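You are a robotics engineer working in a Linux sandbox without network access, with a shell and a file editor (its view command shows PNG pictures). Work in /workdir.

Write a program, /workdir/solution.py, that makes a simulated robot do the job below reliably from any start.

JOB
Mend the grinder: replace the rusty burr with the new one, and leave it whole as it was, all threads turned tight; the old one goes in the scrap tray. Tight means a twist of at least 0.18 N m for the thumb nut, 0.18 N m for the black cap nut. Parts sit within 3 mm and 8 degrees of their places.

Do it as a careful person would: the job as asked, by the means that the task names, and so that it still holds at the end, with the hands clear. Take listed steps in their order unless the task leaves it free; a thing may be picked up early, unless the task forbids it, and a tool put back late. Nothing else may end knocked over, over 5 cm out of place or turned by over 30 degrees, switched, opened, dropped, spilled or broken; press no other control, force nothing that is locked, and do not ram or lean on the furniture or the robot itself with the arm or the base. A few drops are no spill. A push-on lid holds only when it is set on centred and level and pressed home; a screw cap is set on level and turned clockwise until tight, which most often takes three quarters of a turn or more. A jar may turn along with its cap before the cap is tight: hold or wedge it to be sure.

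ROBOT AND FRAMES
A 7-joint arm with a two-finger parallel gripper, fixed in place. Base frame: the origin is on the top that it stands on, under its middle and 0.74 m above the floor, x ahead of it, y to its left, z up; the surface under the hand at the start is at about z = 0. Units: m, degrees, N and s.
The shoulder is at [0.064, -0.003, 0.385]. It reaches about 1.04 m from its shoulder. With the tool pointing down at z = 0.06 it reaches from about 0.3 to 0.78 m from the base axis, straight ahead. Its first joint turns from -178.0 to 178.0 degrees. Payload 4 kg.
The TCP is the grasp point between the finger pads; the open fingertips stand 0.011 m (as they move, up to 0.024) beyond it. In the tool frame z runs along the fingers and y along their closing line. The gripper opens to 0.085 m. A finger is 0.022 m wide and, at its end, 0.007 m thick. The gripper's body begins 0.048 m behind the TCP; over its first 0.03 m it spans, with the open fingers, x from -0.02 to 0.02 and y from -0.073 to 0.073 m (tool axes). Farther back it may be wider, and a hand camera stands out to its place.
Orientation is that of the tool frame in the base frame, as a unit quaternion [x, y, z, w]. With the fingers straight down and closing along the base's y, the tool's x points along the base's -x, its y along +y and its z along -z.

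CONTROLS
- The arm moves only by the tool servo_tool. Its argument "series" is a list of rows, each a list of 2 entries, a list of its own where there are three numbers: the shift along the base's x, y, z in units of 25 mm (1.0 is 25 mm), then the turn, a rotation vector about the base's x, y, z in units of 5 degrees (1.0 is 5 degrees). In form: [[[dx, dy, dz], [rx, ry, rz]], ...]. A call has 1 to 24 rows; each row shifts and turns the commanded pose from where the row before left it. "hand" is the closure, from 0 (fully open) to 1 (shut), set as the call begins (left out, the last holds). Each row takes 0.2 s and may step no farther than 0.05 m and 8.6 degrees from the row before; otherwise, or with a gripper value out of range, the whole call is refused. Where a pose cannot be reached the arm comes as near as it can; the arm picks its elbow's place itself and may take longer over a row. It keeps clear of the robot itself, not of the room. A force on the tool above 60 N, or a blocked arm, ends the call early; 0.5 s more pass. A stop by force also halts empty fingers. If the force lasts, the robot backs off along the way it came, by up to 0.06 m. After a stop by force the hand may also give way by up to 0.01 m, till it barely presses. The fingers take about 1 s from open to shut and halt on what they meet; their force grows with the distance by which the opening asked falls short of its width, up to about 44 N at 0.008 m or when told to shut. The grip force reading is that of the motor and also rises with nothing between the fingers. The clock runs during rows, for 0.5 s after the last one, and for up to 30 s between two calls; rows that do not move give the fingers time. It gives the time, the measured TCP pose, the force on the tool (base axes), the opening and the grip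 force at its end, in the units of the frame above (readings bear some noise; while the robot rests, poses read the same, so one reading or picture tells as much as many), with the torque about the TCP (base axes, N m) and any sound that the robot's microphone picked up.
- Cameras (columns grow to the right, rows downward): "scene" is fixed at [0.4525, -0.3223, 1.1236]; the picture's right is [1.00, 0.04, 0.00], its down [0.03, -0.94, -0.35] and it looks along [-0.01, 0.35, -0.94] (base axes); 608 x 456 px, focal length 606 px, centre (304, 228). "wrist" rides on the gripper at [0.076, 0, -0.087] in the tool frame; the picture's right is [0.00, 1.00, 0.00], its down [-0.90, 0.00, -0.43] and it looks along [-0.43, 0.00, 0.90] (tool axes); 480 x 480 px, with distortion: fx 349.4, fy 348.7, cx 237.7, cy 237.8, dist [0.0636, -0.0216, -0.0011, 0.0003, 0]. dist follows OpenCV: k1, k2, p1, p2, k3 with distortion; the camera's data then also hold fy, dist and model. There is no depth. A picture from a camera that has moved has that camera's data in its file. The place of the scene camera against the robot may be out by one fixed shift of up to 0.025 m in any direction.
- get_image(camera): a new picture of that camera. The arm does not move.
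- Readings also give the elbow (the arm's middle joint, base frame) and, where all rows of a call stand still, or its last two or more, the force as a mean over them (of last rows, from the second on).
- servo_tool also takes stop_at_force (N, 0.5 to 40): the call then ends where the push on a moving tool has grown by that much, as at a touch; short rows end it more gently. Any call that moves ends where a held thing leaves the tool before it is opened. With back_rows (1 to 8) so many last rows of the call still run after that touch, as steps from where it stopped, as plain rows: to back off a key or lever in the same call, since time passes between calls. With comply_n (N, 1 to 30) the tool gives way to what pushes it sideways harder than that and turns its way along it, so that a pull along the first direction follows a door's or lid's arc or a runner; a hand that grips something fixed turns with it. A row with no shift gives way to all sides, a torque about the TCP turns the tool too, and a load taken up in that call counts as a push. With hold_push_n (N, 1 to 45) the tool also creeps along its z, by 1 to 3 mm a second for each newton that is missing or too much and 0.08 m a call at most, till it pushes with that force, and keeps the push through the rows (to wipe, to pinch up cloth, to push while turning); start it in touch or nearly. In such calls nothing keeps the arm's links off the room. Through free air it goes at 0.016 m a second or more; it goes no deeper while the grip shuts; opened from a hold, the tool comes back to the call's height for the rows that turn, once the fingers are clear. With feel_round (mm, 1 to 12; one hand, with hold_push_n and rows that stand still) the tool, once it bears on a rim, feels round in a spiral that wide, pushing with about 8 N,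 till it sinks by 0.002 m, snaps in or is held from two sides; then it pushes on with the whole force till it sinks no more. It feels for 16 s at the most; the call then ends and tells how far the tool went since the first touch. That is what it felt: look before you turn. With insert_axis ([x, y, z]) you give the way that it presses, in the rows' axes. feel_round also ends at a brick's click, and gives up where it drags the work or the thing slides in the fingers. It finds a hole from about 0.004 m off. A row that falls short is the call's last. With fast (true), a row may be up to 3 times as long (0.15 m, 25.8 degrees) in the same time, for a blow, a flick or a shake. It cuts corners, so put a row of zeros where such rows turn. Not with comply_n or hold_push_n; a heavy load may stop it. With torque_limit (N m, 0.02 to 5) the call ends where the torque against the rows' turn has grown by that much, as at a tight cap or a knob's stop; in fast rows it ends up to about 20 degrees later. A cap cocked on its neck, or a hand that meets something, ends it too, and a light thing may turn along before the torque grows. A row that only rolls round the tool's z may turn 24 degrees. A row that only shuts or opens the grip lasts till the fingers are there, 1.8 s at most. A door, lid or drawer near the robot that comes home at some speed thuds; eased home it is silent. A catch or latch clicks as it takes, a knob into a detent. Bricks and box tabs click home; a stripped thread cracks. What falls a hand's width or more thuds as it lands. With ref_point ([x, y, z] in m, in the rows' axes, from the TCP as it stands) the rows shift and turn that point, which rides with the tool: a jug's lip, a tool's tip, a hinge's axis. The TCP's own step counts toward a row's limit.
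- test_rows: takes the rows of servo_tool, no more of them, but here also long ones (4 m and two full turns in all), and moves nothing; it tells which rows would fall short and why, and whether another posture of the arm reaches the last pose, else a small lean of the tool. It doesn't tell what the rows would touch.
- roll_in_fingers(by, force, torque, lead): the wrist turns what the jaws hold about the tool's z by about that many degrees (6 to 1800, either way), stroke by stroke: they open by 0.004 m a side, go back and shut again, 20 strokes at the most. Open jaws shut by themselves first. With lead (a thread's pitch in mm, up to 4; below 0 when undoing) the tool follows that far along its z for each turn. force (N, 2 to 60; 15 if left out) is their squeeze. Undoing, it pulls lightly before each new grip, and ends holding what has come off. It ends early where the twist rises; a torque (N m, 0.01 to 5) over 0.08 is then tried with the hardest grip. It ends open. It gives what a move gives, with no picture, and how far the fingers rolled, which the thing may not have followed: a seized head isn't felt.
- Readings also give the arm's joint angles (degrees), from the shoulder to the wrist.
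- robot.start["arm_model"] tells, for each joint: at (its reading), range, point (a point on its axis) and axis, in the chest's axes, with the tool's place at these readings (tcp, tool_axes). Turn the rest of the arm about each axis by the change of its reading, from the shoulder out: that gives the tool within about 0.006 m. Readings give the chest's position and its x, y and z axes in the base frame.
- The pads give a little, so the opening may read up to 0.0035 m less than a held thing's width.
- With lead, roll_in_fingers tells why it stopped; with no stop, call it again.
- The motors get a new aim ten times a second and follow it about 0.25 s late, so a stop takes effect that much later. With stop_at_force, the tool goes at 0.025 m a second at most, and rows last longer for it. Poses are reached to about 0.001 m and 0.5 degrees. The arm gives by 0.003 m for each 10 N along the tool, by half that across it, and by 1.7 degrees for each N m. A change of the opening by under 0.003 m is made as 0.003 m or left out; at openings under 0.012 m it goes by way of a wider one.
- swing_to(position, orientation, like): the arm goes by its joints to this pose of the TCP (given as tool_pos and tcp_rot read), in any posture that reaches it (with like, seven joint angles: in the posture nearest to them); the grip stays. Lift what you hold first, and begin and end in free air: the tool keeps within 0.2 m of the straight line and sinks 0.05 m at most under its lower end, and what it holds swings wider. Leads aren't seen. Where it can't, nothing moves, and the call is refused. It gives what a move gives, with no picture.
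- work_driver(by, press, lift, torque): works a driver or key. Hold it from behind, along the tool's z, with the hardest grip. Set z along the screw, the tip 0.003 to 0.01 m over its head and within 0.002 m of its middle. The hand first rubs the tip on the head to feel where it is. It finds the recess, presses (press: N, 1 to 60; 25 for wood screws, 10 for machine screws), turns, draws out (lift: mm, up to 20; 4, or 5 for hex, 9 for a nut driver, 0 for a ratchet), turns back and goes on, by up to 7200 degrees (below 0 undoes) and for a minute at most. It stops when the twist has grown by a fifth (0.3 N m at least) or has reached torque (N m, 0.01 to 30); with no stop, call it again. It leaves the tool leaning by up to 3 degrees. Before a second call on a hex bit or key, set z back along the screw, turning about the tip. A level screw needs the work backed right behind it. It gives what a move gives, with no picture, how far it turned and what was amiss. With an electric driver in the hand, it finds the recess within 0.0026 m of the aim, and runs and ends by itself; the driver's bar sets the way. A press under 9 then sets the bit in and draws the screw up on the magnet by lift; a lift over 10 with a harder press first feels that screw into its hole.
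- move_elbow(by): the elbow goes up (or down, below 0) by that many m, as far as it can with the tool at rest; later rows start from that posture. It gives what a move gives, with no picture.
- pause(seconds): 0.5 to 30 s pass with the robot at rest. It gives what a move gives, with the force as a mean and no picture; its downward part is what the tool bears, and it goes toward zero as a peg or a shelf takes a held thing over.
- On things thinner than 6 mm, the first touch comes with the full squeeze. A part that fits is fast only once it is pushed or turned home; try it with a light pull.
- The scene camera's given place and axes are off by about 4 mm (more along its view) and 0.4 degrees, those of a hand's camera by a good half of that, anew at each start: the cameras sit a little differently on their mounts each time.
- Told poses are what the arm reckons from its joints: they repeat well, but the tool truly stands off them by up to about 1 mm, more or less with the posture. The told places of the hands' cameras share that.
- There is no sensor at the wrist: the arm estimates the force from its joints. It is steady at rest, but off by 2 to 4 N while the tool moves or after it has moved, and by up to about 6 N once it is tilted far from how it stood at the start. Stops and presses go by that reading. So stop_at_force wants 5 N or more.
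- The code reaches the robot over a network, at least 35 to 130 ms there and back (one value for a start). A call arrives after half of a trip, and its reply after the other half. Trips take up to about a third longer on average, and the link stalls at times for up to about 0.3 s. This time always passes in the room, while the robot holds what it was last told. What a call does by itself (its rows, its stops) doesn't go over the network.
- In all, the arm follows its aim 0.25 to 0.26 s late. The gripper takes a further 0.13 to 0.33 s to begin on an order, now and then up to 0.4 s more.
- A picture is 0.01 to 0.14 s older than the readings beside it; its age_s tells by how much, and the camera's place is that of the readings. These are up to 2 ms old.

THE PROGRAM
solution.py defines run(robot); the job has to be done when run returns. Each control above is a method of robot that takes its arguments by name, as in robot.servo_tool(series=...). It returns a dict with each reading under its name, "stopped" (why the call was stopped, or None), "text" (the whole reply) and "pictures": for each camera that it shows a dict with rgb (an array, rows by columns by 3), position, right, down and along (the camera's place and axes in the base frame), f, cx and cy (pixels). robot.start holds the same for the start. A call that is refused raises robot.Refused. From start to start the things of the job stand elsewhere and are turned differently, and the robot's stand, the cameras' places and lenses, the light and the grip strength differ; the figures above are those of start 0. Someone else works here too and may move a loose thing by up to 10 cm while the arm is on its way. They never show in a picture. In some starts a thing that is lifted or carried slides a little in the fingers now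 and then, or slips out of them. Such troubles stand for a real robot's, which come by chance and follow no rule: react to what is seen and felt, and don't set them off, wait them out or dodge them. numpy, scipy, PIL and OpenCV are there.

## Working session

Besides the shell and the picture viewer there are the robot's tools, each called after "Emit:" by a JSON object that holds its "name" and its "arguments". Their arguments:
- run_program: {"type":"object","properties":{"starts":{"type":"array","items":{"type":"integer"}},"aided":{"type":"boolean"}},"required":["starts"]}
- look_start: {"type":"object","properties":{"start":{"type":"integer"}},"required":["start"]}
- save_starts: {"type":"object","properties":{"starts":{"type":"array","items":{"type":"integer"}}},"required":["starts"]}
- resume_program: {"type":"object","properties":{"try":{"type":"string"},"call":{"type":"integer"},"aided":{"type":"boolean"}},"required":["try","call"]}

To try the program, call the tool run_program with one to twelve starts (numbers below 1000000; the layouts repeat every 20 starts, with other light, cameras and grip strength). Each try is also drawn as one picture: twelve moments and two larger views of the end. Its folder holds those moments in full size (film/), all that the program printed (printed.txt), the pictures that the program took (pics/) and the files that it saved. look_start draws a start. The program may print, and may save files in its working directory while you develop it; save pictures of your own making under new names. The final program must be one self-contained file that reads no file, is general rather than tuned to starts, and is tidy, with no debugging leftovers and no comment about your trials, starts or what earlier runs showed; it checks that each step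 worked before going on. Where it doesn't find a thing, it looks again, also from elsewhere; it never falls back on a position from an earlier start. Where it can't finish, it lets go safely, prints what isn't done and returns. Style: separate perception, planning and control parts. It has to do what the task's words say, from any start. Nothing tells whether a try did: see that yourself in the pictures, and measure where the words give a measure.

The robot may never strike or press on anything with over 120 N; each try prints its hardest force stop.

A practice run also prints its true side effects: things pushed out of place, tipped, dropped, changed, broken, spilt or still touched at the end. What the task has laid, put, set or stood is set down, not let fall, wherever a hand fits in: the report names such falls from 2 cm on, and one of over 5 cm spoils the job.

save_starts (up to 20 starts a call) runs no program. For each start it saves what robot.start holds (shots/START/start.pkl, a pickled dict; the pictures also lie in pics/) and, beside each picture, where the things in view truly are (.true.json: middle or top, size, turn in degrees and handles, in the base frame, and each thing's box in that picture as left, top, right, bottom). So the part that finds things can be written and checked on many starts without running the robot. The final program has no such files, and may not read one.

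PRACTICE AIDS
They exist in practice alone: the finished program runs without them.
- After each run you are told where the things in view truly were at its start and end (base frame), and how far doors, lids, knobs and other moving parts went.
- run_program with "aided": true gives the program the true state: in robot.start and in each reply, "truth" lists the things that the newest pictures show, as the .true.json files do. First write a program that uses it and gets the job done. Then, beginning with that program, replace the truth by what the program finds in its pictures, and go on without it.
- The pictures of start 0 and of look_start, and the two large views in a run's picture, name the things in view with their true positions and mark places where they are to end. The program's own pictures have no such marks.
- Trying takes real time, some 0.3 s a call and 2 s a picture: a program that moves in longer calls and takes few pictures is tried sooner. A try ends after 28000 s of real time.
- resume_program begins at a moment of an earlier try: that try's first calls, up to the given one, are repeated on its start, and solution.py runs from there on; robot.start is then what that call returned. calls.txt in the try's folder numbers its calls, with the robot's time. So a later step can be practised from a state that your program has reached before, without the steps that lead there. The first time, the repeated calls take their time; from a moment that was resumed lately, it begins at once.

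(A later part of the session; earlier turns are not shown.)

View /workdir/v/sc0.png

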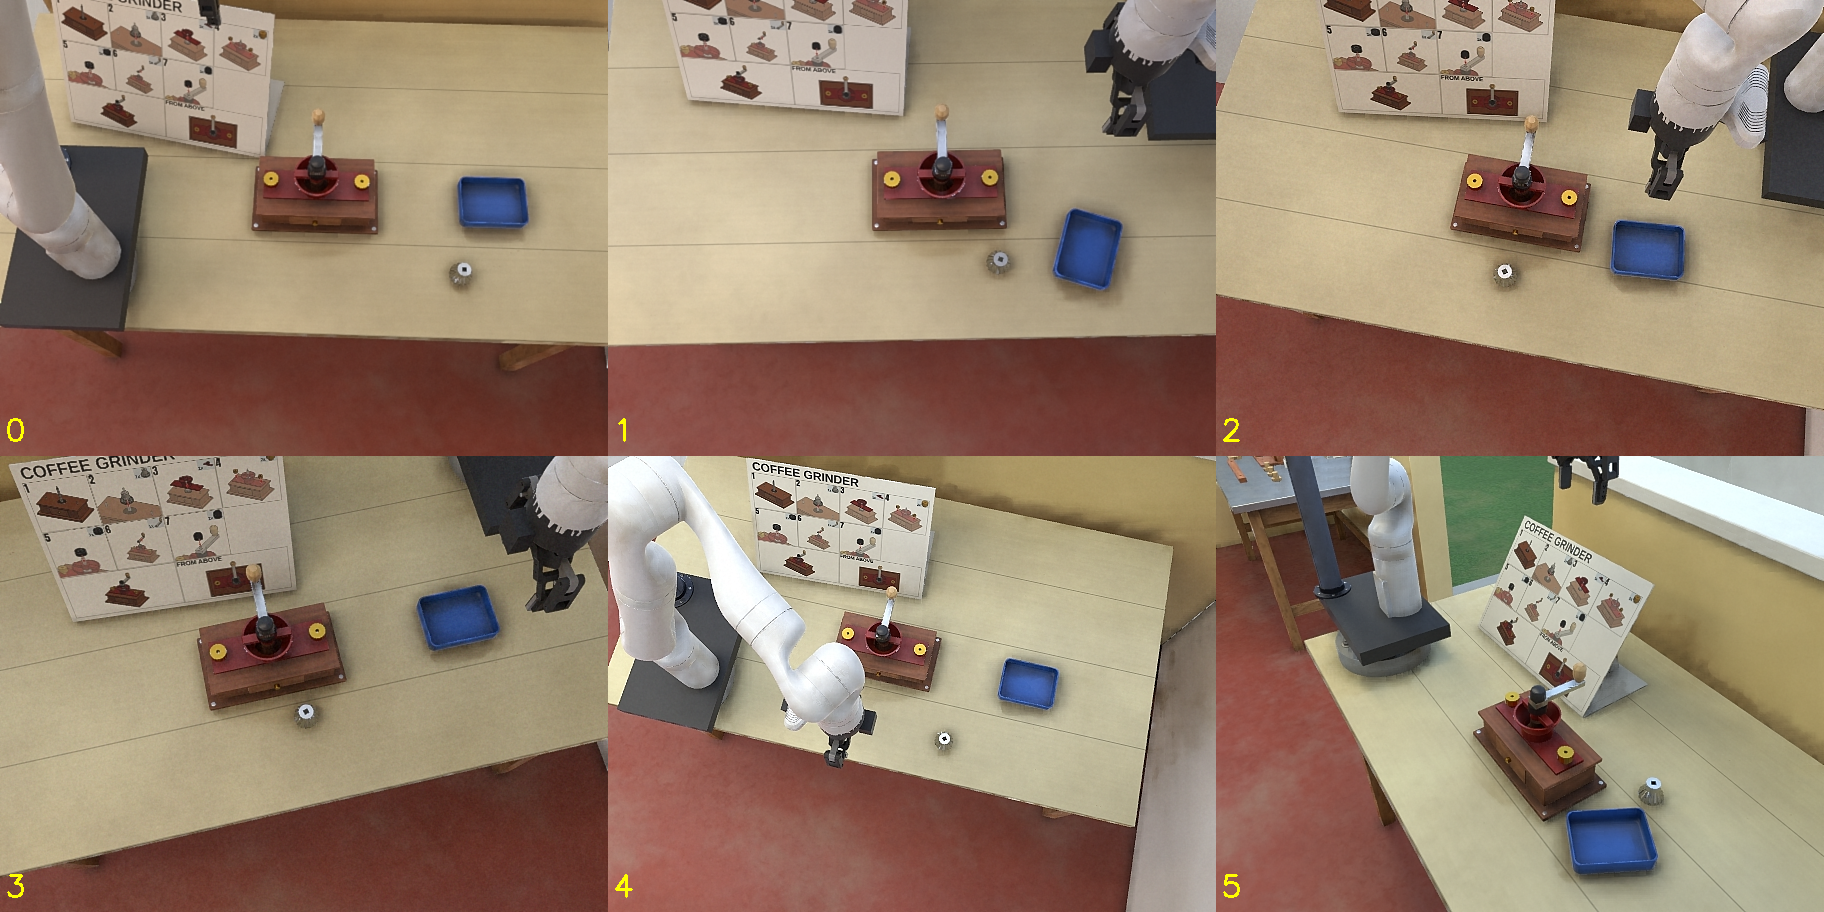

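View /workdir/v/sc6.png

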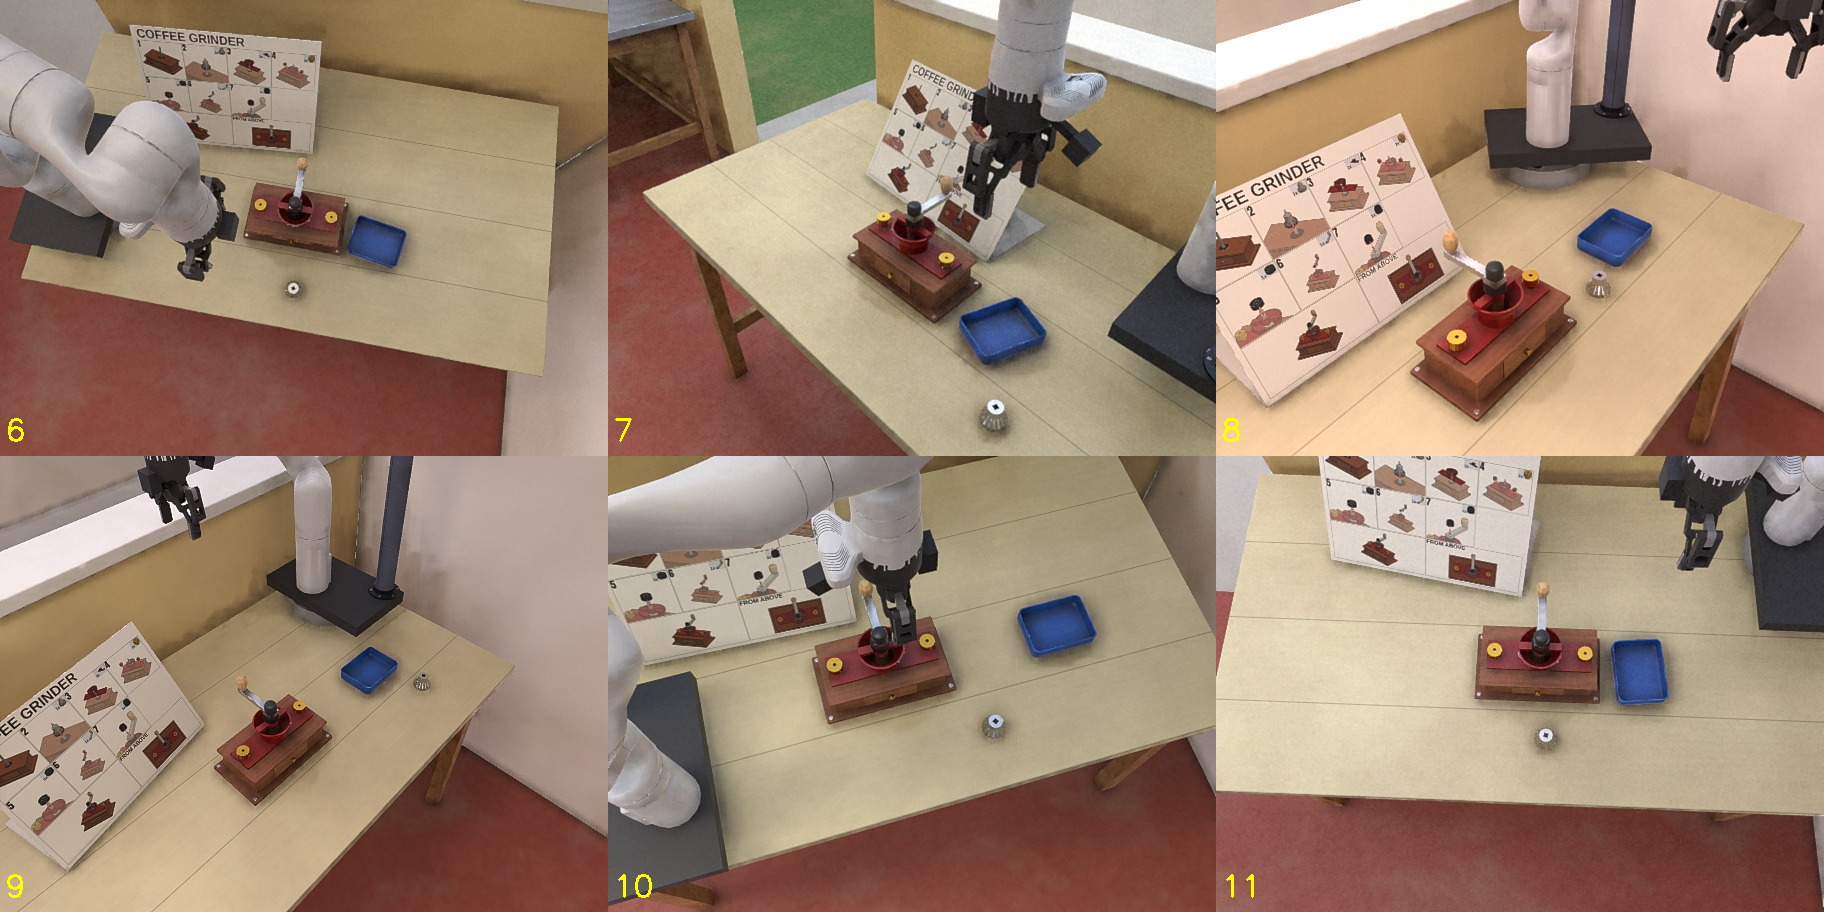

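View /workdir/v/sc12.png

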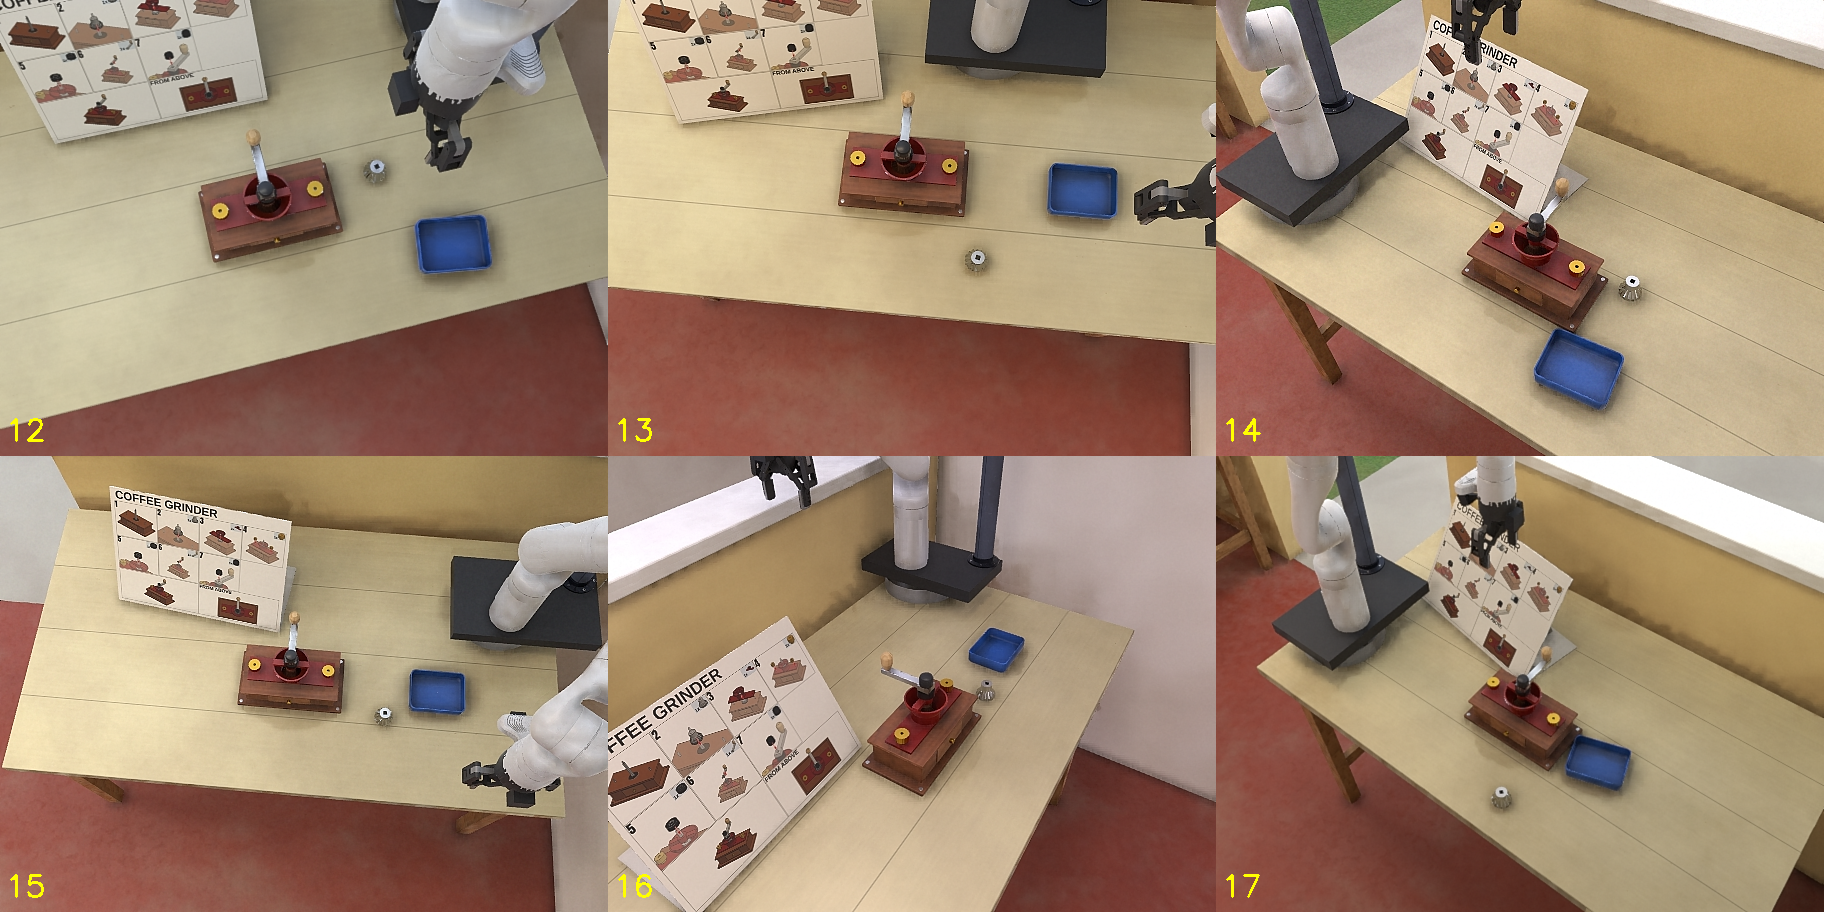

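View /workdir/v/ws.png

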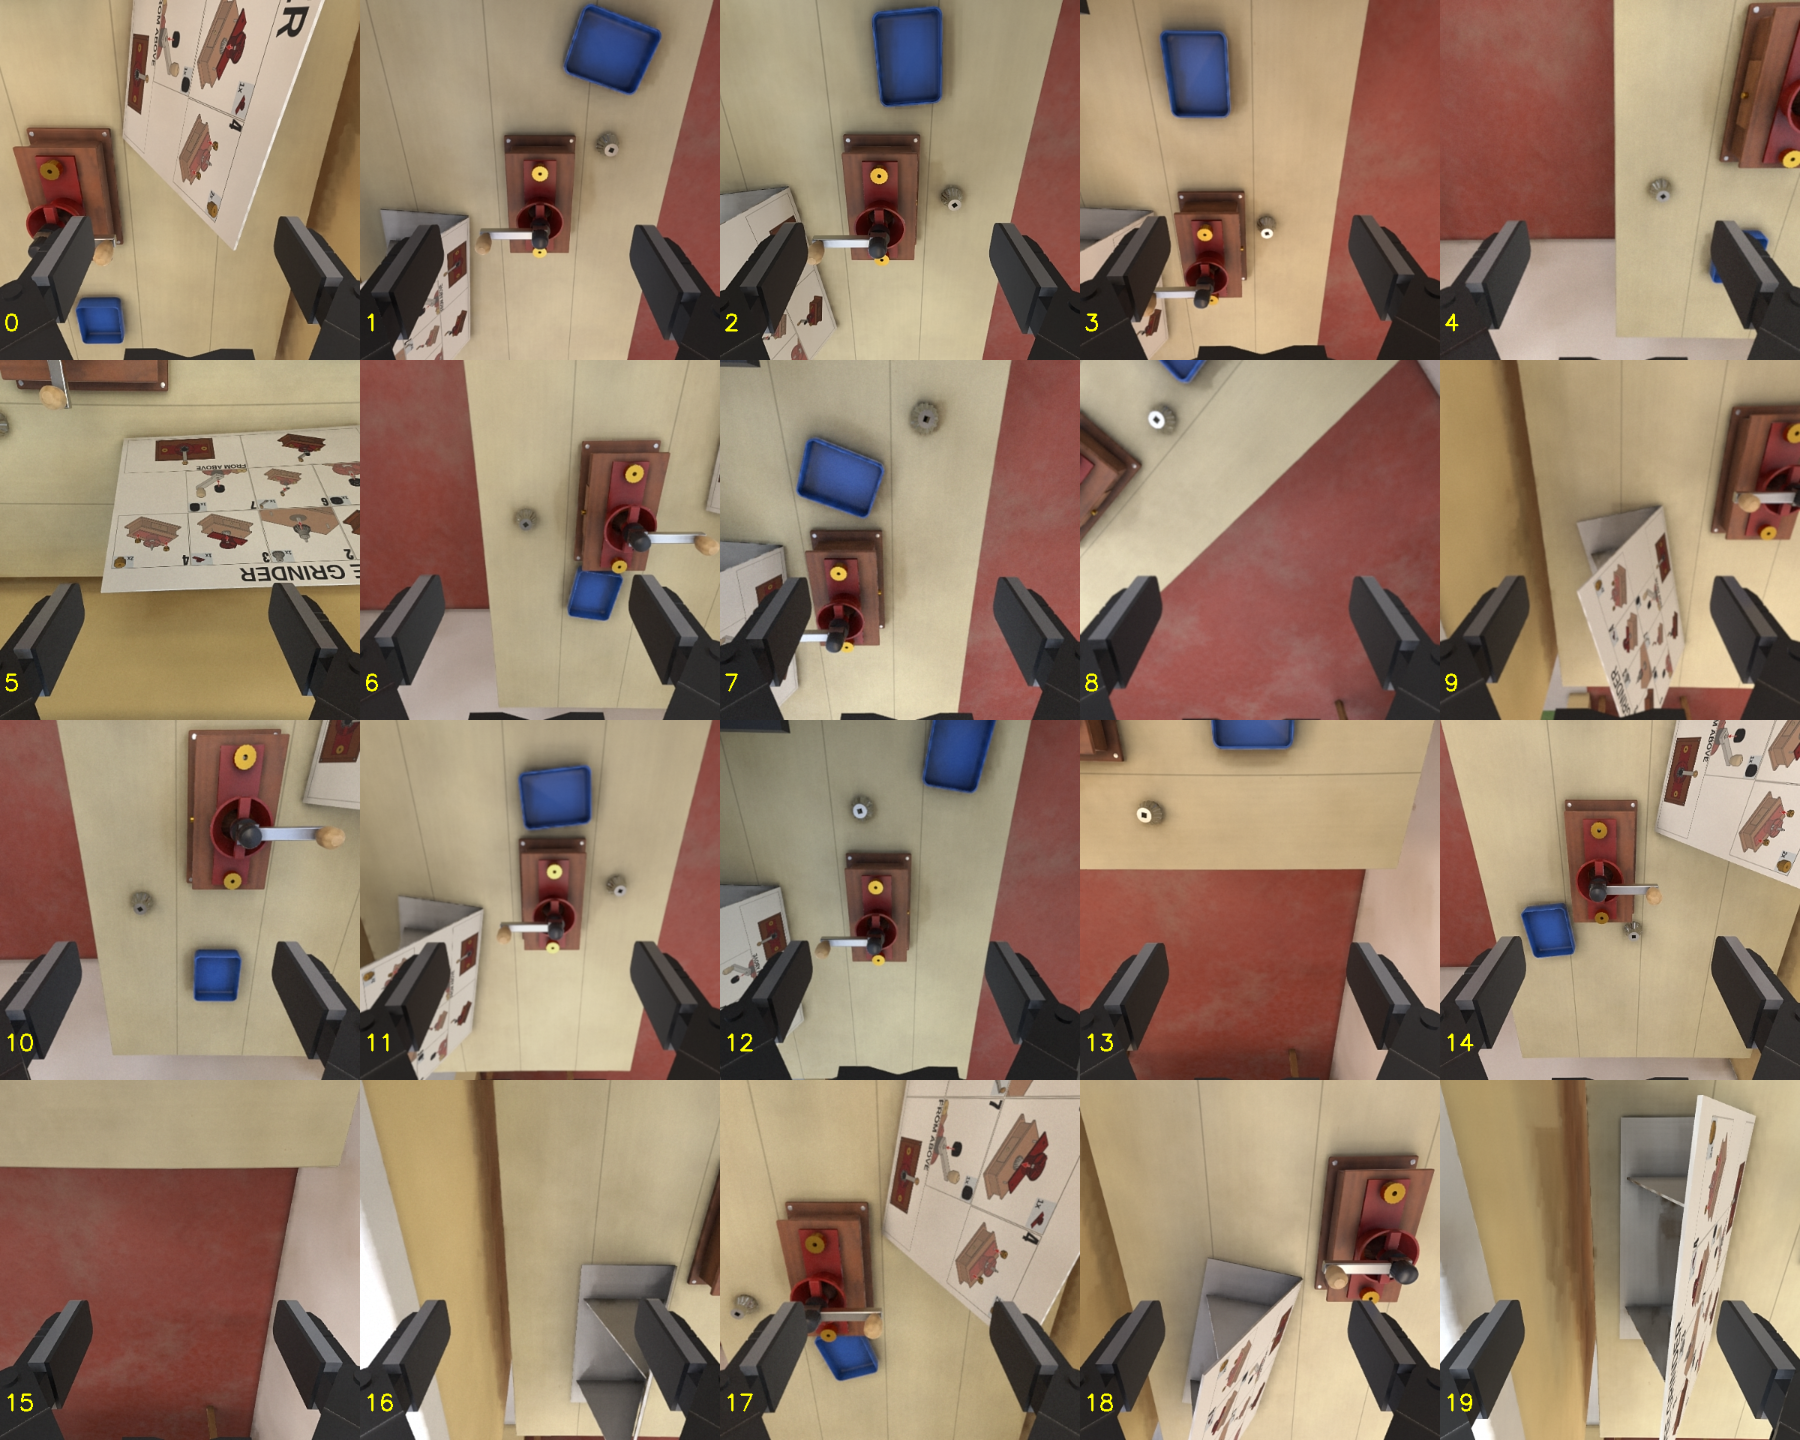

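```bash
mkdir -p /workdir/dev; cd /workdir; cat > dev/base.py <<'EOF'
import numpy as np, cv2, math, pickle
from scipy.spatial.transform import Rotation as Rot

def down(yaw):
    """tool pointing down, tool x (camera side) toward heading yaw (deg)"""
    a=math.radians(yaw); x=np.array([math.cos(a),math.sin(a),0]); z=np.array([0,0,-1.])
    return np.column_stack([x,np.cross(z,x),z])
CAM_P=np.array([0.076,0,-0.087])
CAM_R=np.column_stack([[0,1,0],[-0.9023,0,-0.431],[-0.431,0,0.9023]])
class Arm:
    def __init__(s,robot):
        s.r=robot; s.last=robot.start; s.n=0
    @property
    def p(s): return np.array(s.last['tool_pos'])
    @property
    def R(s): return Rot.from_quat(s.last['tcp_rot']).as_matrix()
    def servo(s,rows,**k):
        s.last=s.r.servo_tool(series=rows,**k); return s.last
    def rows(s,p,R=None,step=0.045,ang=8.0,n=None):
        d=np.array(p)-s.p
        rv=np.zeros(3) if R is None else np.degrees(Rot.from_matrix(R@s.R.T).as_rotvec())
        if n is None: n=max(1,math.ceil(np.linalg.norm(d)/step),math.ceil(np.linalg.norm(rv)/ang))
        return [[(d/n/0.025).tolist(),(rv/n/5).tolist()] for _ in range(n)]
    def move(s,p,R=None,step=0.045,ang=8.0,**k):
        rows=s.rows(p,R,step,ang)
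        for i in range(0,len(rows),24):
            s.servo(rows[i:i+24],**k)
            if s.last['stopped']: print('STOP',s.last['stopped']); break
        return s.last
    def grip(s,h,n=5):
        return s.servo([[[0,0,0],[0,0,0]]]*n,hand=h)
    def pic(s,name=None,cam='wrist'):
        r=s.r.get_image(camera=cam)
        p=r['pictures'][cam] if 'pictures' in r else r[cam]
        if name:
            pickle.dump((p,{k:v for k,v in s.last.items() if k not in('pictures','wrist','scene')}),open(f'{name}.pkl','wb'))
        return p
    def show(s,tag=''):
        l=s.last
        print(tag,'t',l['time'],'p',l['tool_pos'],'q',l['tcp_rot'],'F',l['contact_force'],'T',l['wrist_torque'],'gap',l['finger_gap'],l['grasp_force'],'J',l['joint angles'],'stop',l['stopped'])
def cam_pose(eye,target,right=None):
    z=np.array(target,float)-eye; z/=np.linalg.norm(z)
    x=np.cross(z,[0,0,1.]) if right is None else np.array(right,float)-z*np.dot(z,right)
    x/=np.linalg.norm(x); y=np.cross(z,x)
    Rc=np.column_stack([x,y,z]); R=Rc@CAM_R.T
    return np.array(eye)-R@CAM_P,R
EOF
cat > dev/e1.py <<'EOF'
def run(robot):
    a=Arm(robot)
    print(robot.start.keys()); print(robot.start.get('truth'))
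    G=np.array([0.45,0.16,0])
    a.move([0.33,0.12,0.40]); a.show()
    print(a.last.keys()); print(a.last['text'])
    a.move([0.33,0.12,0.40],down(270)); a.show()
    r=robot.get_image(camera='wrist'); print(r.keys(), r['text'])
    for eye,t in [([0.15,0.10,0.42],[0.16,0.36,0.13]),([0.25,0.17,0.32],[0.27,0.35,0.14]),([0.10,0.20,0.34],[0.08,0.38,0.15])]:
        p,R=cam_pose(np.array(eye),t,right=[-1,0.17,0])
        print(robot.test_rows(series=a.rows(p,R,n=1))['text'])
        a.move(p,R); a.show(); a.pic()
    a.move([0.40,0.1,0.35],down(270)); a.show()
    a.move([0.45,0.16,0.23],down(270)); a.show(); a.pic()
    a.move([0.45,0.16,0.23],down(180)); a.show(); a.pic()
    a.move([0.365,0.16,0.23],down(180)); a.show()
    a.move([0.365,0.16,0.15],down(180)); a.show(); a.pic()
    a.move([0.365,0.16,0.25],down(180)); a.show()
    a.move([0.732,0.013,0.25],down(180)); a.show()
    a.move([0.732,0.013,0.07],down(180)); a.show(); a.pic()
    a.move([0.732,0.013,0.25],down(180)); a.show()
    a.move([0.8,0.16,0.15],down(180)); a.show(); a.pic()
    a.move([0.8,0.16,0.05],down(180)); a.show(); a.pic()
EOF
cat dev/base.py dev/e1.py > solution.py
```

```text
(no output)
```

Emit:
{"name": "run_program", "arguments": {"starts": [0], "aided": true}}

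```text
start 0: the program ran to its end; ended at 34 s after 29 calls; force stops 0; side effects: none; picture: runs/002_start0/film.png
truly, at the start (base frame, m): new burr middle [0.732, 0.013, 0.018], turned -91.0 degrees; grinder hopper middle [0.45, 0.16, 0.1], turned 0.0 degrees; black collar middle [0.45, 0.16, 0.137], turned 0.0 degrees; grinder crank middle [0.45, 0.204, 0.168], turned 90.0 degrees; thumb nut middle [0.365, 0.16, 0.087], turned 0.0 degrees; thumb nut middle [0.535, 0.16, 0.087], turned 0.0 degrees; black cap nut middle [0.45, 0.16, 0.167], turned 0.0 degrees; rusty burr middle [0.45, 0.16, 0.088], turned 0.0 degrees; bmill scrap top [0.8, 0.16, 0.004], turned 0.0 degrees; leaflet middle [0.151, 0.381, 0.133], turned -10.0 degrees
truly, at the end (base frame, m): new burr middle [0.732, 0.013, 0.018], turned -91.0 degrees; grinder hopper middle [0.45, 0.16, 0.1], turned 0.0 degrees; grinder crank middle [0.45, 0.204, 0.168], turned 90.0 degrees; bmill scrap top [0.8, 0.16, 0.004], turned 0.0 degrees; scrap tray middle [0.8, 0.16, 0.015], turned 0.0 degrees
4, 0.084] F [1.7, -1.4, 1.7] T [0.11, 0.19, 0.0] gap 0.0852 0.0 J [146.3, -47.0, 40.7, 134.0, 35.3, 70.8, 143.4] stop None
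every row is in reach
 t 12.3 p [0.2618, 0.2706, 0.2633] q [-0.646, 0.744, 0.124, 0.118] F [-0.7, -1.9, 0.9] T [0.12, -0.05, 0.04] gap 0.0852 0.1 J [158.8, -54.2, 76.5, 134.5, 64.9, 56.4, 145.1] stop None
every row is in reach
 t 14.1 p [0.096, 0.2986, 0.2805] q [-0.674, 0.72, 0.153, 0.063] F [1.1, -0.5, 0.8] T [0.04, 0.15, 0.04] gap 0.0852 0.0 J [175.6, -36.3, 74.9, 138.6, 49.8, 41.9, 132.8] stop None
 t 16.8 p [0.3964, 0.1021, 0.3498] q [0.708, -0.706, -0.008, 0.001] F [0.6, 0.0, 1.6] T [-0.07, 0.2, 0.02] gap 0.0852 0.0 J [153.2, -73.9, 52.7, 107.7, 59.2, 117.4, 175.7] stop None
 t 18.2 p [0.4428, 0.156, 0.2394] q [-0.705, 0.71, -0.004, 0.001] F [1.6, -0.8, 1.0] T [-0.06, 0.22, 0.08] gap 0.0852 0.1 J [162.4, -88.7, 60.7, 108.8, 78.8, 117.4, 175.3] stop None
 t 21.4 p [0.4504, 0.1594, 0.2299] q [0.003, 1.0, -0.002, 0.002] F [1.0, -0.2, 1.9] T [-0.14, 0.04, -0.04] gap 0.0852 0.0 J [155.5, -70.2, 83.3, 108.0, 69.3, 90.2, 94.9] stop None
 t 22.5 p [0.3647, 0.1602, 0.2299] q [-0.002, 1.0, 0.002, 0.002] F [0.6, 0.6, 0.2] T [-0.28, -0.05, 0.08] gap 0.0852 0.0 J [155.4, -67.2, 79.5, 122.1, 65.5, 86.2, 81.3] stop None
 t 23.6 p [0.3648, 0.1598, 0.1501] q [0.0, 1.0, -0.001, -0.005] F [1.1, -0.9, 1.4] T [0.05, 0.14, 0.16] gap 0.0852 0.0 J [157.6, -74.8, 89.9, 126.1, 76.9, 81.2, 77.4] stop None
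 t 24.9 p [0.3648, 0.16, 0.2505] q [-0.001, 1.0, 0.002, 0.001] F [-0.2, -0.3, 0.9] T [-0.1, -0.21, -0.08] gap 0.0852 0.0 J [154.7, -65.2, 77.3, 120.3, 62.6, 87.5, 82.8] stop None
 t 27.6 p [0.7326, 0.0131, 0.2487] q [0.003, 1.0, -0.001, -0.002] F [1.4, -0.4, 0.4] T [-0.11, 0.14, -0.04] gap 0.0852 0.0 J [162.7, -75.9, 89.9, 39.8, 81.0, 101.0, 156.3] stop None
 t 29.0 p [0.7327, 0.0131, 0.0709] q [-0.002, 1.0, -0.003, 0.002] F [0.2, -0.2, 2.5] T [-0.03, -0.08, 0.19] gap 0.0852 0.1 J [159.1, -90.2, 93.6, 50.2, 88.2, 87.0, 150.9] stop None
 t 31.3 p [0.7313, 0.013, 0.2493] q [-0.002, 1.0, 0.001, 0.0] F [0.3, 0.2, 1.9] T [-0.14, 0.02, 0.03] gap 0.0852 0.2 J [162.1, -75.9, 89.7, 40.8, 80.7, 100.8, 156.3] stop None
 t 33.3 p [0.7662, 0.0884, 0.198] q [0.003, 1.0, 0.003, 0.001] F [1.3, 0.6, 0.8] T [-0.23, 0.11, -0.06] gap 0.0852 0.1 J [175.6, -80.5, 92.8, 24.1, 83.4, 97.3, 159.8] stop None
 t 34.3 p [0.7673, 0.0938, 0.1869] q [0.002, 1.0, 0.002, 0.003] F [1.8, 0.7, 1.9] T [-0.15, 0.11, 0.0] gap 0.0852 0.1 J [175.6, -81.4, 93.0, 25.1, 83.6, 96.2, 158.9] stop None
```

```bash
cd /workdir; ls runs/002_start0 runs/002_start0/*/; cut -c1-900 runs/002_start0/printed.txt | head -50; head -20 runs/002_start0/calls.txt
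```

```text
runs/002_start0:
calls.txt
film
film.png
pics
printed.txt
solution.py

runs/002_start0/film/:
00_0s.png
01_9s.png
02_9s.png
03_14s.png
04_14s.png
05_21s.png
06_21s.png
07_28s.png
08_28s.png
09_33s.png
10_33s.png
11_34s.png

runs/002_start0/pics/:
000_scene.json
000_scene.png
000_wrist.json
000_wrist.png
004_wrist.json
004_wrist.png
007_wrist.json
007_wrist.png
010_wrist.json
010_wrist.png
014_wrist.json
014_wrist.png
017_wrist.json
017_wrist.png
020_wrist.json
020_wrist.png
023_wrist.json
023_wrist.png
028_wrist.json
028_wrist.png
032_wrist.json
032_wrist.png
034_wrist.json
034_wrist.png
dict_keys(['stopped', 'text', 'time', 'tool_pos', 'tcp_rot', 'contact_force', 'wrist_torque', 'finger_gap', 'grasp_force', 'joint angles', 'elbow', 'chest position', 'chest axes', 'truth', 'pictures', 'arm_model'])
[{'name': 'new burr', 'centre': [0.732, 0.013, 0.018], 'size': [0.044, 0.044, 0.036], 'yaw': -91.0, 'tilt': 0, 'foot_top_z': [0.0, 0.036]}, {'name': 'grinder hopper', 'centre': [0.45, 0.16, 0.1], 'size': [0.2, 0.084, 0.06], 'yaw': 0.0, 'tilt': 0, 'foot_top_z': [0.07, 0.13]}, {'name': 'black collar', 'centre': [0.45, 0.16, 0.137], 'size': [0.034, 0.034, 0.014], 'yaw': 0.0, 'tilt': 0, 'foot_top_z': [0.13, 0.144]}, {'name': 'grinder crank', 'centre': [0.45, 0.204, 0.168], 'size': [0.112, 0.024, 0.048], 'yaw': 90.0, 'tilt': 0, 'foot_top_z': [0.144, 0.192]}, {'name': 'thumb nut', 'centre': [0.365, 0.16, 0.087], 'size': [0.027, 0.027, 0.022], 'yaw': 0.0, 'tilt': 0, 'foot_top_z': [0.076, 0.098]}, {'name': 'thumb nut', 'centre': [0.535, 0.16, 0.087], 'size': [0.027, 0.027, 0.022], 'yaw': 0.0, 'tilt': 0, 'foot_top_z': [0.076, 0.098]}, {'name': 'black cap nut', 'centre': [0.45, 0.16, 0.167], 'size
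 t 1.9 p [0.3296, 0.1195, 0.4007] q [0.001, 1.0, 0.002, 0.0] F [0.5, -0.2, 0.5] T [-0.12, 0.03, 0.03] gap 0.0852 0.0 J [31.2, -0.9, 7.6, 108.6, 0.0, 72.3, 156.3] stop None
dict_keys(['stopped', 'text', 'time', 'tool_pos', 'tcp_rot', 'contact_force', 'wrist_torque', 'finger_gap', 'grasp_force', 'joint angles', 'elbow', "joints allow a turn about the tool's z of", 'chest position', 'chest axes', 'truth', 'pictures'])
time: 1.9
tool_pos: [0.3296, 0.1195, 0.4007]
tcp_rot: [0.001, 1.0, 0.002, 0.0]
contact_force: [0.5, -0.2, 0.5]
wrist_torque: [-0.12, 0.03, 0.03]
finger_gap: 0.0852
grasp_force: 0.0
joint angles: [31.2, -0.9, 7.6, 108.6, 0.0, 72.3, 156.3]
elbow: [0.058, -0.0081, 0.806]
joints allow a turn about the tool's z of: [330.0, -20.0]
chest position: [-0.0, -0.0003, 0.3851]
chest axes: [[1.0, 0.0, 0.0], [0.0, 1.0, 0.0], [0.0, 0.0, 1.0]]
 t 8.5 p [0.33, 0.1203, 0.3993] q [0.708, -0.706, 0.0, -0.002] F [1.6, -0.6, 2.2] T [-0.02, 0.15, 0.09] gap 0.0852 0.2 J [147.5, -56.8, 54.5, 109.9, 45.3, 105.4, 175.4] stop None
dict_keys(['stopped', 'text', 'taken', 'truth', 'pictures']) taken
every row is in reach
 t 10.5 p [0.1562, 0.1969, 0.3573] q [-0.656, 0.741, 0.114, 0.084] F [1.7, -1.4, 1.7] T [0.11, 0.19, 0.0] gap 0.0852 0.0 J [146.3, -47.0, 40.7, 134.0, 35.3, 70.8, 143.4] stop None
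every row is in reach
 t 12.3 p [0.2618, 0.2706, 0.2633] q [-0.646, 0.744, 0.124, 0.118] F [-0.7, -1.9, 0.9] T [0.12, -0.05, 0.04] gap 0.0852 0.1 J [158.8, -54.2, 76.5, 134.5, 64.9, 56.4, 145.1] stop None
every row is in reach
 t 14.1 p [0.096, 0.2986, 0.2805] q [-0.674, 0.72, 0.153, 0.063] F [1.1, -0.5, 0.8] T [0.04, 0.15, 0.04] gap 0.0852 0.0 J [175.6, -36.3, 74.9, 138.6, 49.8, 41.9, 132.8] stop None
 t 16.8 p [0.3964, 0.1021, 0.3498] q [0.708, -0.706, -0.008, 0.001] F [0.6, 0.0, 1.6] T [-0.07, 0.2, 0.02] gap 0.0852 0.0 J [153.2, -73.9, 52.7, 107.7, 59.2, 117.4, 175.7] stop None
 t 18.2 p [0.4428, 0.156, 0.2394] q [-0.705, 0.71, -0.004, 0.001] F [1.6, -0.8, 1.0] T [-0.06, 0.22, 0.08] gap 0.0852 0.1 J [162.4, -88.7, 60.7, 108.8, 78.8, 117.4, 175.3] stop None
 t 21.4 p [0.4504, 0.1594, 0.2299] q [0.003, 1.0, -0.002, 0.002] F [1.0, -0.2, 1.9] T [-0.14, 0.04, -0.04] gap 0.0852 0.0 J [155.5, -70.2, 83.3, 108.0, 69.3, 90.2, 94.9] stop None
 t 22.5 p [0.3647, 0.1602, 0.2299] q [-0.002, 1.0, 0.002, 0.002] F [0.6, 0.6, 0.2] T [-0.28, -0.05, 0.08] gap 0.0852 0.0 J [155.4, -67.2, 79.5, 122.1, 65.5, 86.2, 81.3] stop None
 t 23.6 p [0.3648, 0.1598, 0.1501] q [0.0, 1.0, -0.001, -0.005] F [1.1, -0.9, 1.4] T [0.05, 0.14, 0.16] gap 0.0852 0.0 J [157.6, -74.8, 89.9, 126.1, 76.9, 81.2, 77.4] stop None
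 t 24.9 p [0.3648, 0.16, 0.2505] q [-0.001, 1.0, 0.002, 0.001] F [-0.2, -0.3, 0.9] T [-0.1, -0.21, -0.08] gap 0.0852 0.0 J [154.7, -65.2, 77.3, 120.3, 62.6, 87.5, 82.8] stop None
 t 27.6 p [0.7326, 0.0131, 0.2487] q [0.003, 1.0, -0.001, -0.002] F [1.4, -0.4, 0.4] T [-0.11, 0.14, -0.04] gap 0.0852 0.0 J [162.7, -75.9, 89.9, 39.8, 81.0, 101.0, 156.3] stop None
 t 29.0 p [0.7327, 0.0131, 0.0709] q [-0.002, 1.0, -0.003, 0.002] F [0.2, -0.2, 2.5] T [-0.03, -0.08, 0.19] gap 0.0852 0.1 J [159.1, -90.2, 93.6, 50.2, 88.2, 87.0, 150.9] stop None
 t 31.3 p [0.7313, 0.013, 0.2493] q [-0.002, 1.0, 0.001, 0.0] F [0.3, 0.2, 1.9] T [-0.14, 0.02, 0.03] gap 0.0852 0.2 J [162.1, -75.9, 89.7, 40.8, 80.7, 100.8, 156.3] stop None
 t 33.3 p [0.7662, 0.0884, 0.198] q [0.003, 1.0, 0.003, 0.001] F [1.3, 0.6, 0.8] T [-0.23, 0.11, -0.06] gap 0.0852 0.1 J [175.6, -80.5, 92.8, 24.1, 83.4, 97.3, 159.8] stop None
 t 34.3 p [0.7673, 0.0938, 0.1869] q [0.002, 1.0, 0.002, 0.003] F [1.8, 0.7, 1.9] T [-0.15, 0.11, 0.0] gap 0.0852 0.1 J [175.6, -81.4, 93.0, 25.1, 83.6, 96.2, 158.9] stop None
1 1.9 s servo_tool
2 8.5 s servo_tool
3 8.6 s get_image
4 8.8 s test_rows
5 10.5 s servo_tool
6 10.6 s get_image
7 10.8 s test_rows
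8 12.3 s servo_tool
9 12.5 s get_image
10 12.6 s test_rows
11 14.1 s servo_tool
12 14.3 s get_image
13 16.8 s servo_tool
14 18.2 s servo_tool
15 18.3 s get_image
16 21.4 s servo_tool
17 21.5 s get_image
18 22.5 s servo_tool
19 23.6 s servo_tool
20 23.7 s get_image
```

View /workdir/runs/002_start0/film.png

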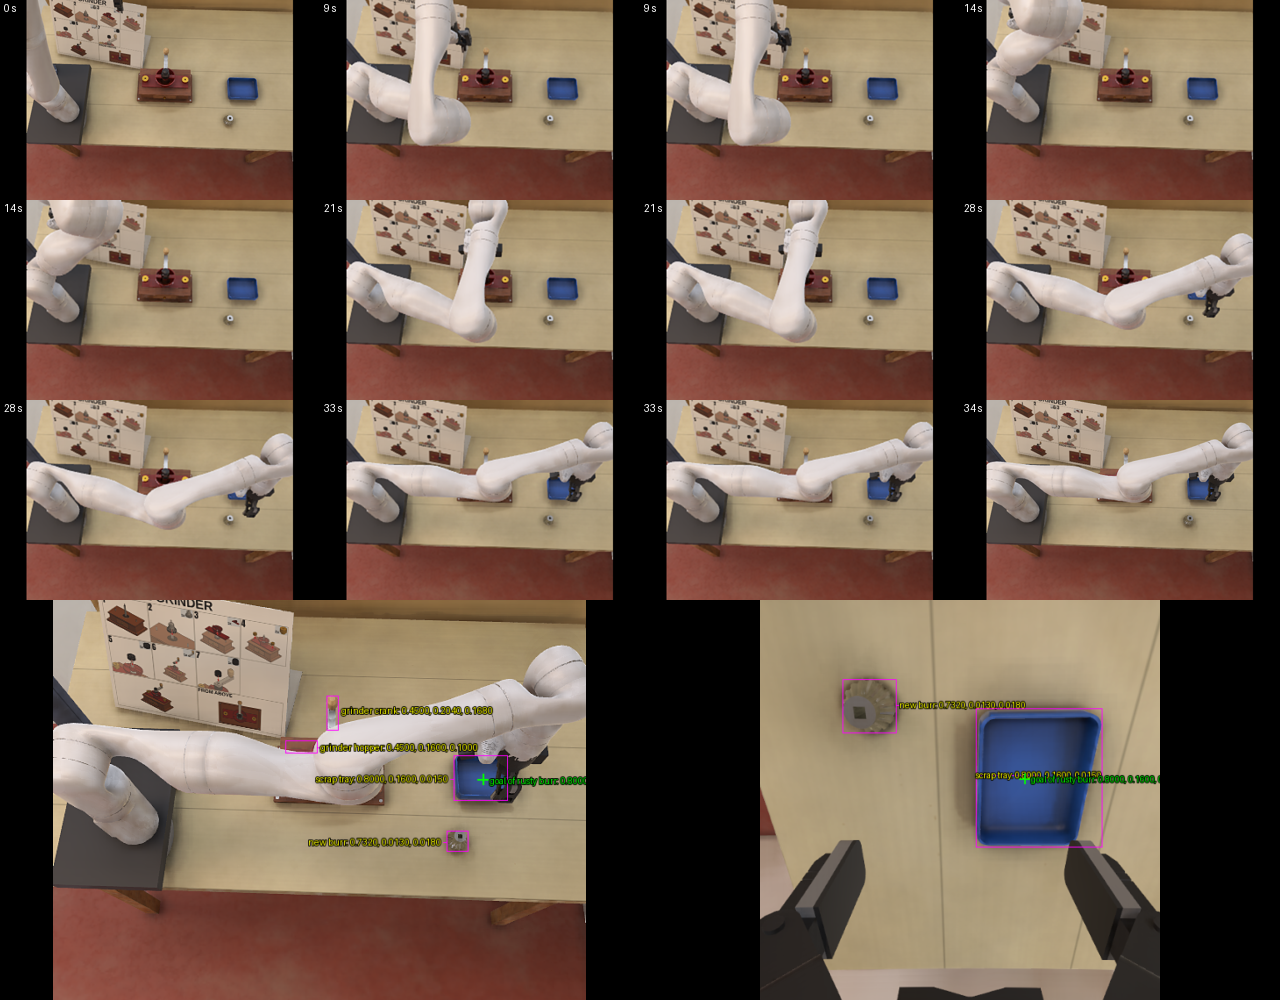

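```bash
cd /workdir; cat > dev/mont.py <<'EOF'
import sys,cv2,numpy as np,glob
# usage: mont.py out cols scale files... (file may be path:x0,y0,x1,y1)
out,cols,sc=sys.argv[1],int(sys.argv[2]),float(sys.argv[3])
ims=[]
for f in sys.argv[4:]:
    c=None
    if ':' in f: f,c=f.split(':'); c=[int(v) for v in c.split(',')]
    for g in sorted(glob.glob(f)):
        im=cv2.imread(g)
        if c: im=im[c[1]:c[3],c[0]:c[2]]
        im=cv2.resize(im,None,fx=sc,fy=sc,interpolation=cv2.INTER_CUBIC if sc>1 else cv2.INTER_AREA)
        cv2.putText(im,g.split('/')[-1][:-4],(4,14),0,0.45,(0,255,255),1); ims.append(im)
h=max(i.shape[0] for i in ims); w=max(i.shape[1] for i in ims)
rows=(len(ims)+cols-1)//cols
M=np.zeros((rows*h,cols*w,3),np.uint8)
for k,i in enumerate(ims): M[k//cols*h:k//cols*h+i.shape[0],k%cols*w:k%cols*w+i.shape[1]]=i
cv2.imwrite(out,M)
EOF
P=runs/002_start0/pics; python3 dev/mont.py v/a.png 2 1.8 $P/010_wrist.png $P/014_wrist.png;  python3 dev/mont.py v/b.png 2 1.7 $P/017_wrist.png $P/020_wrist.png $P/023_wrist.png $P/028_wrist.png; python3 dev/mont.py v/c.png 1 2.6 $P/007_wrist.png
```

```text
(no output)
```

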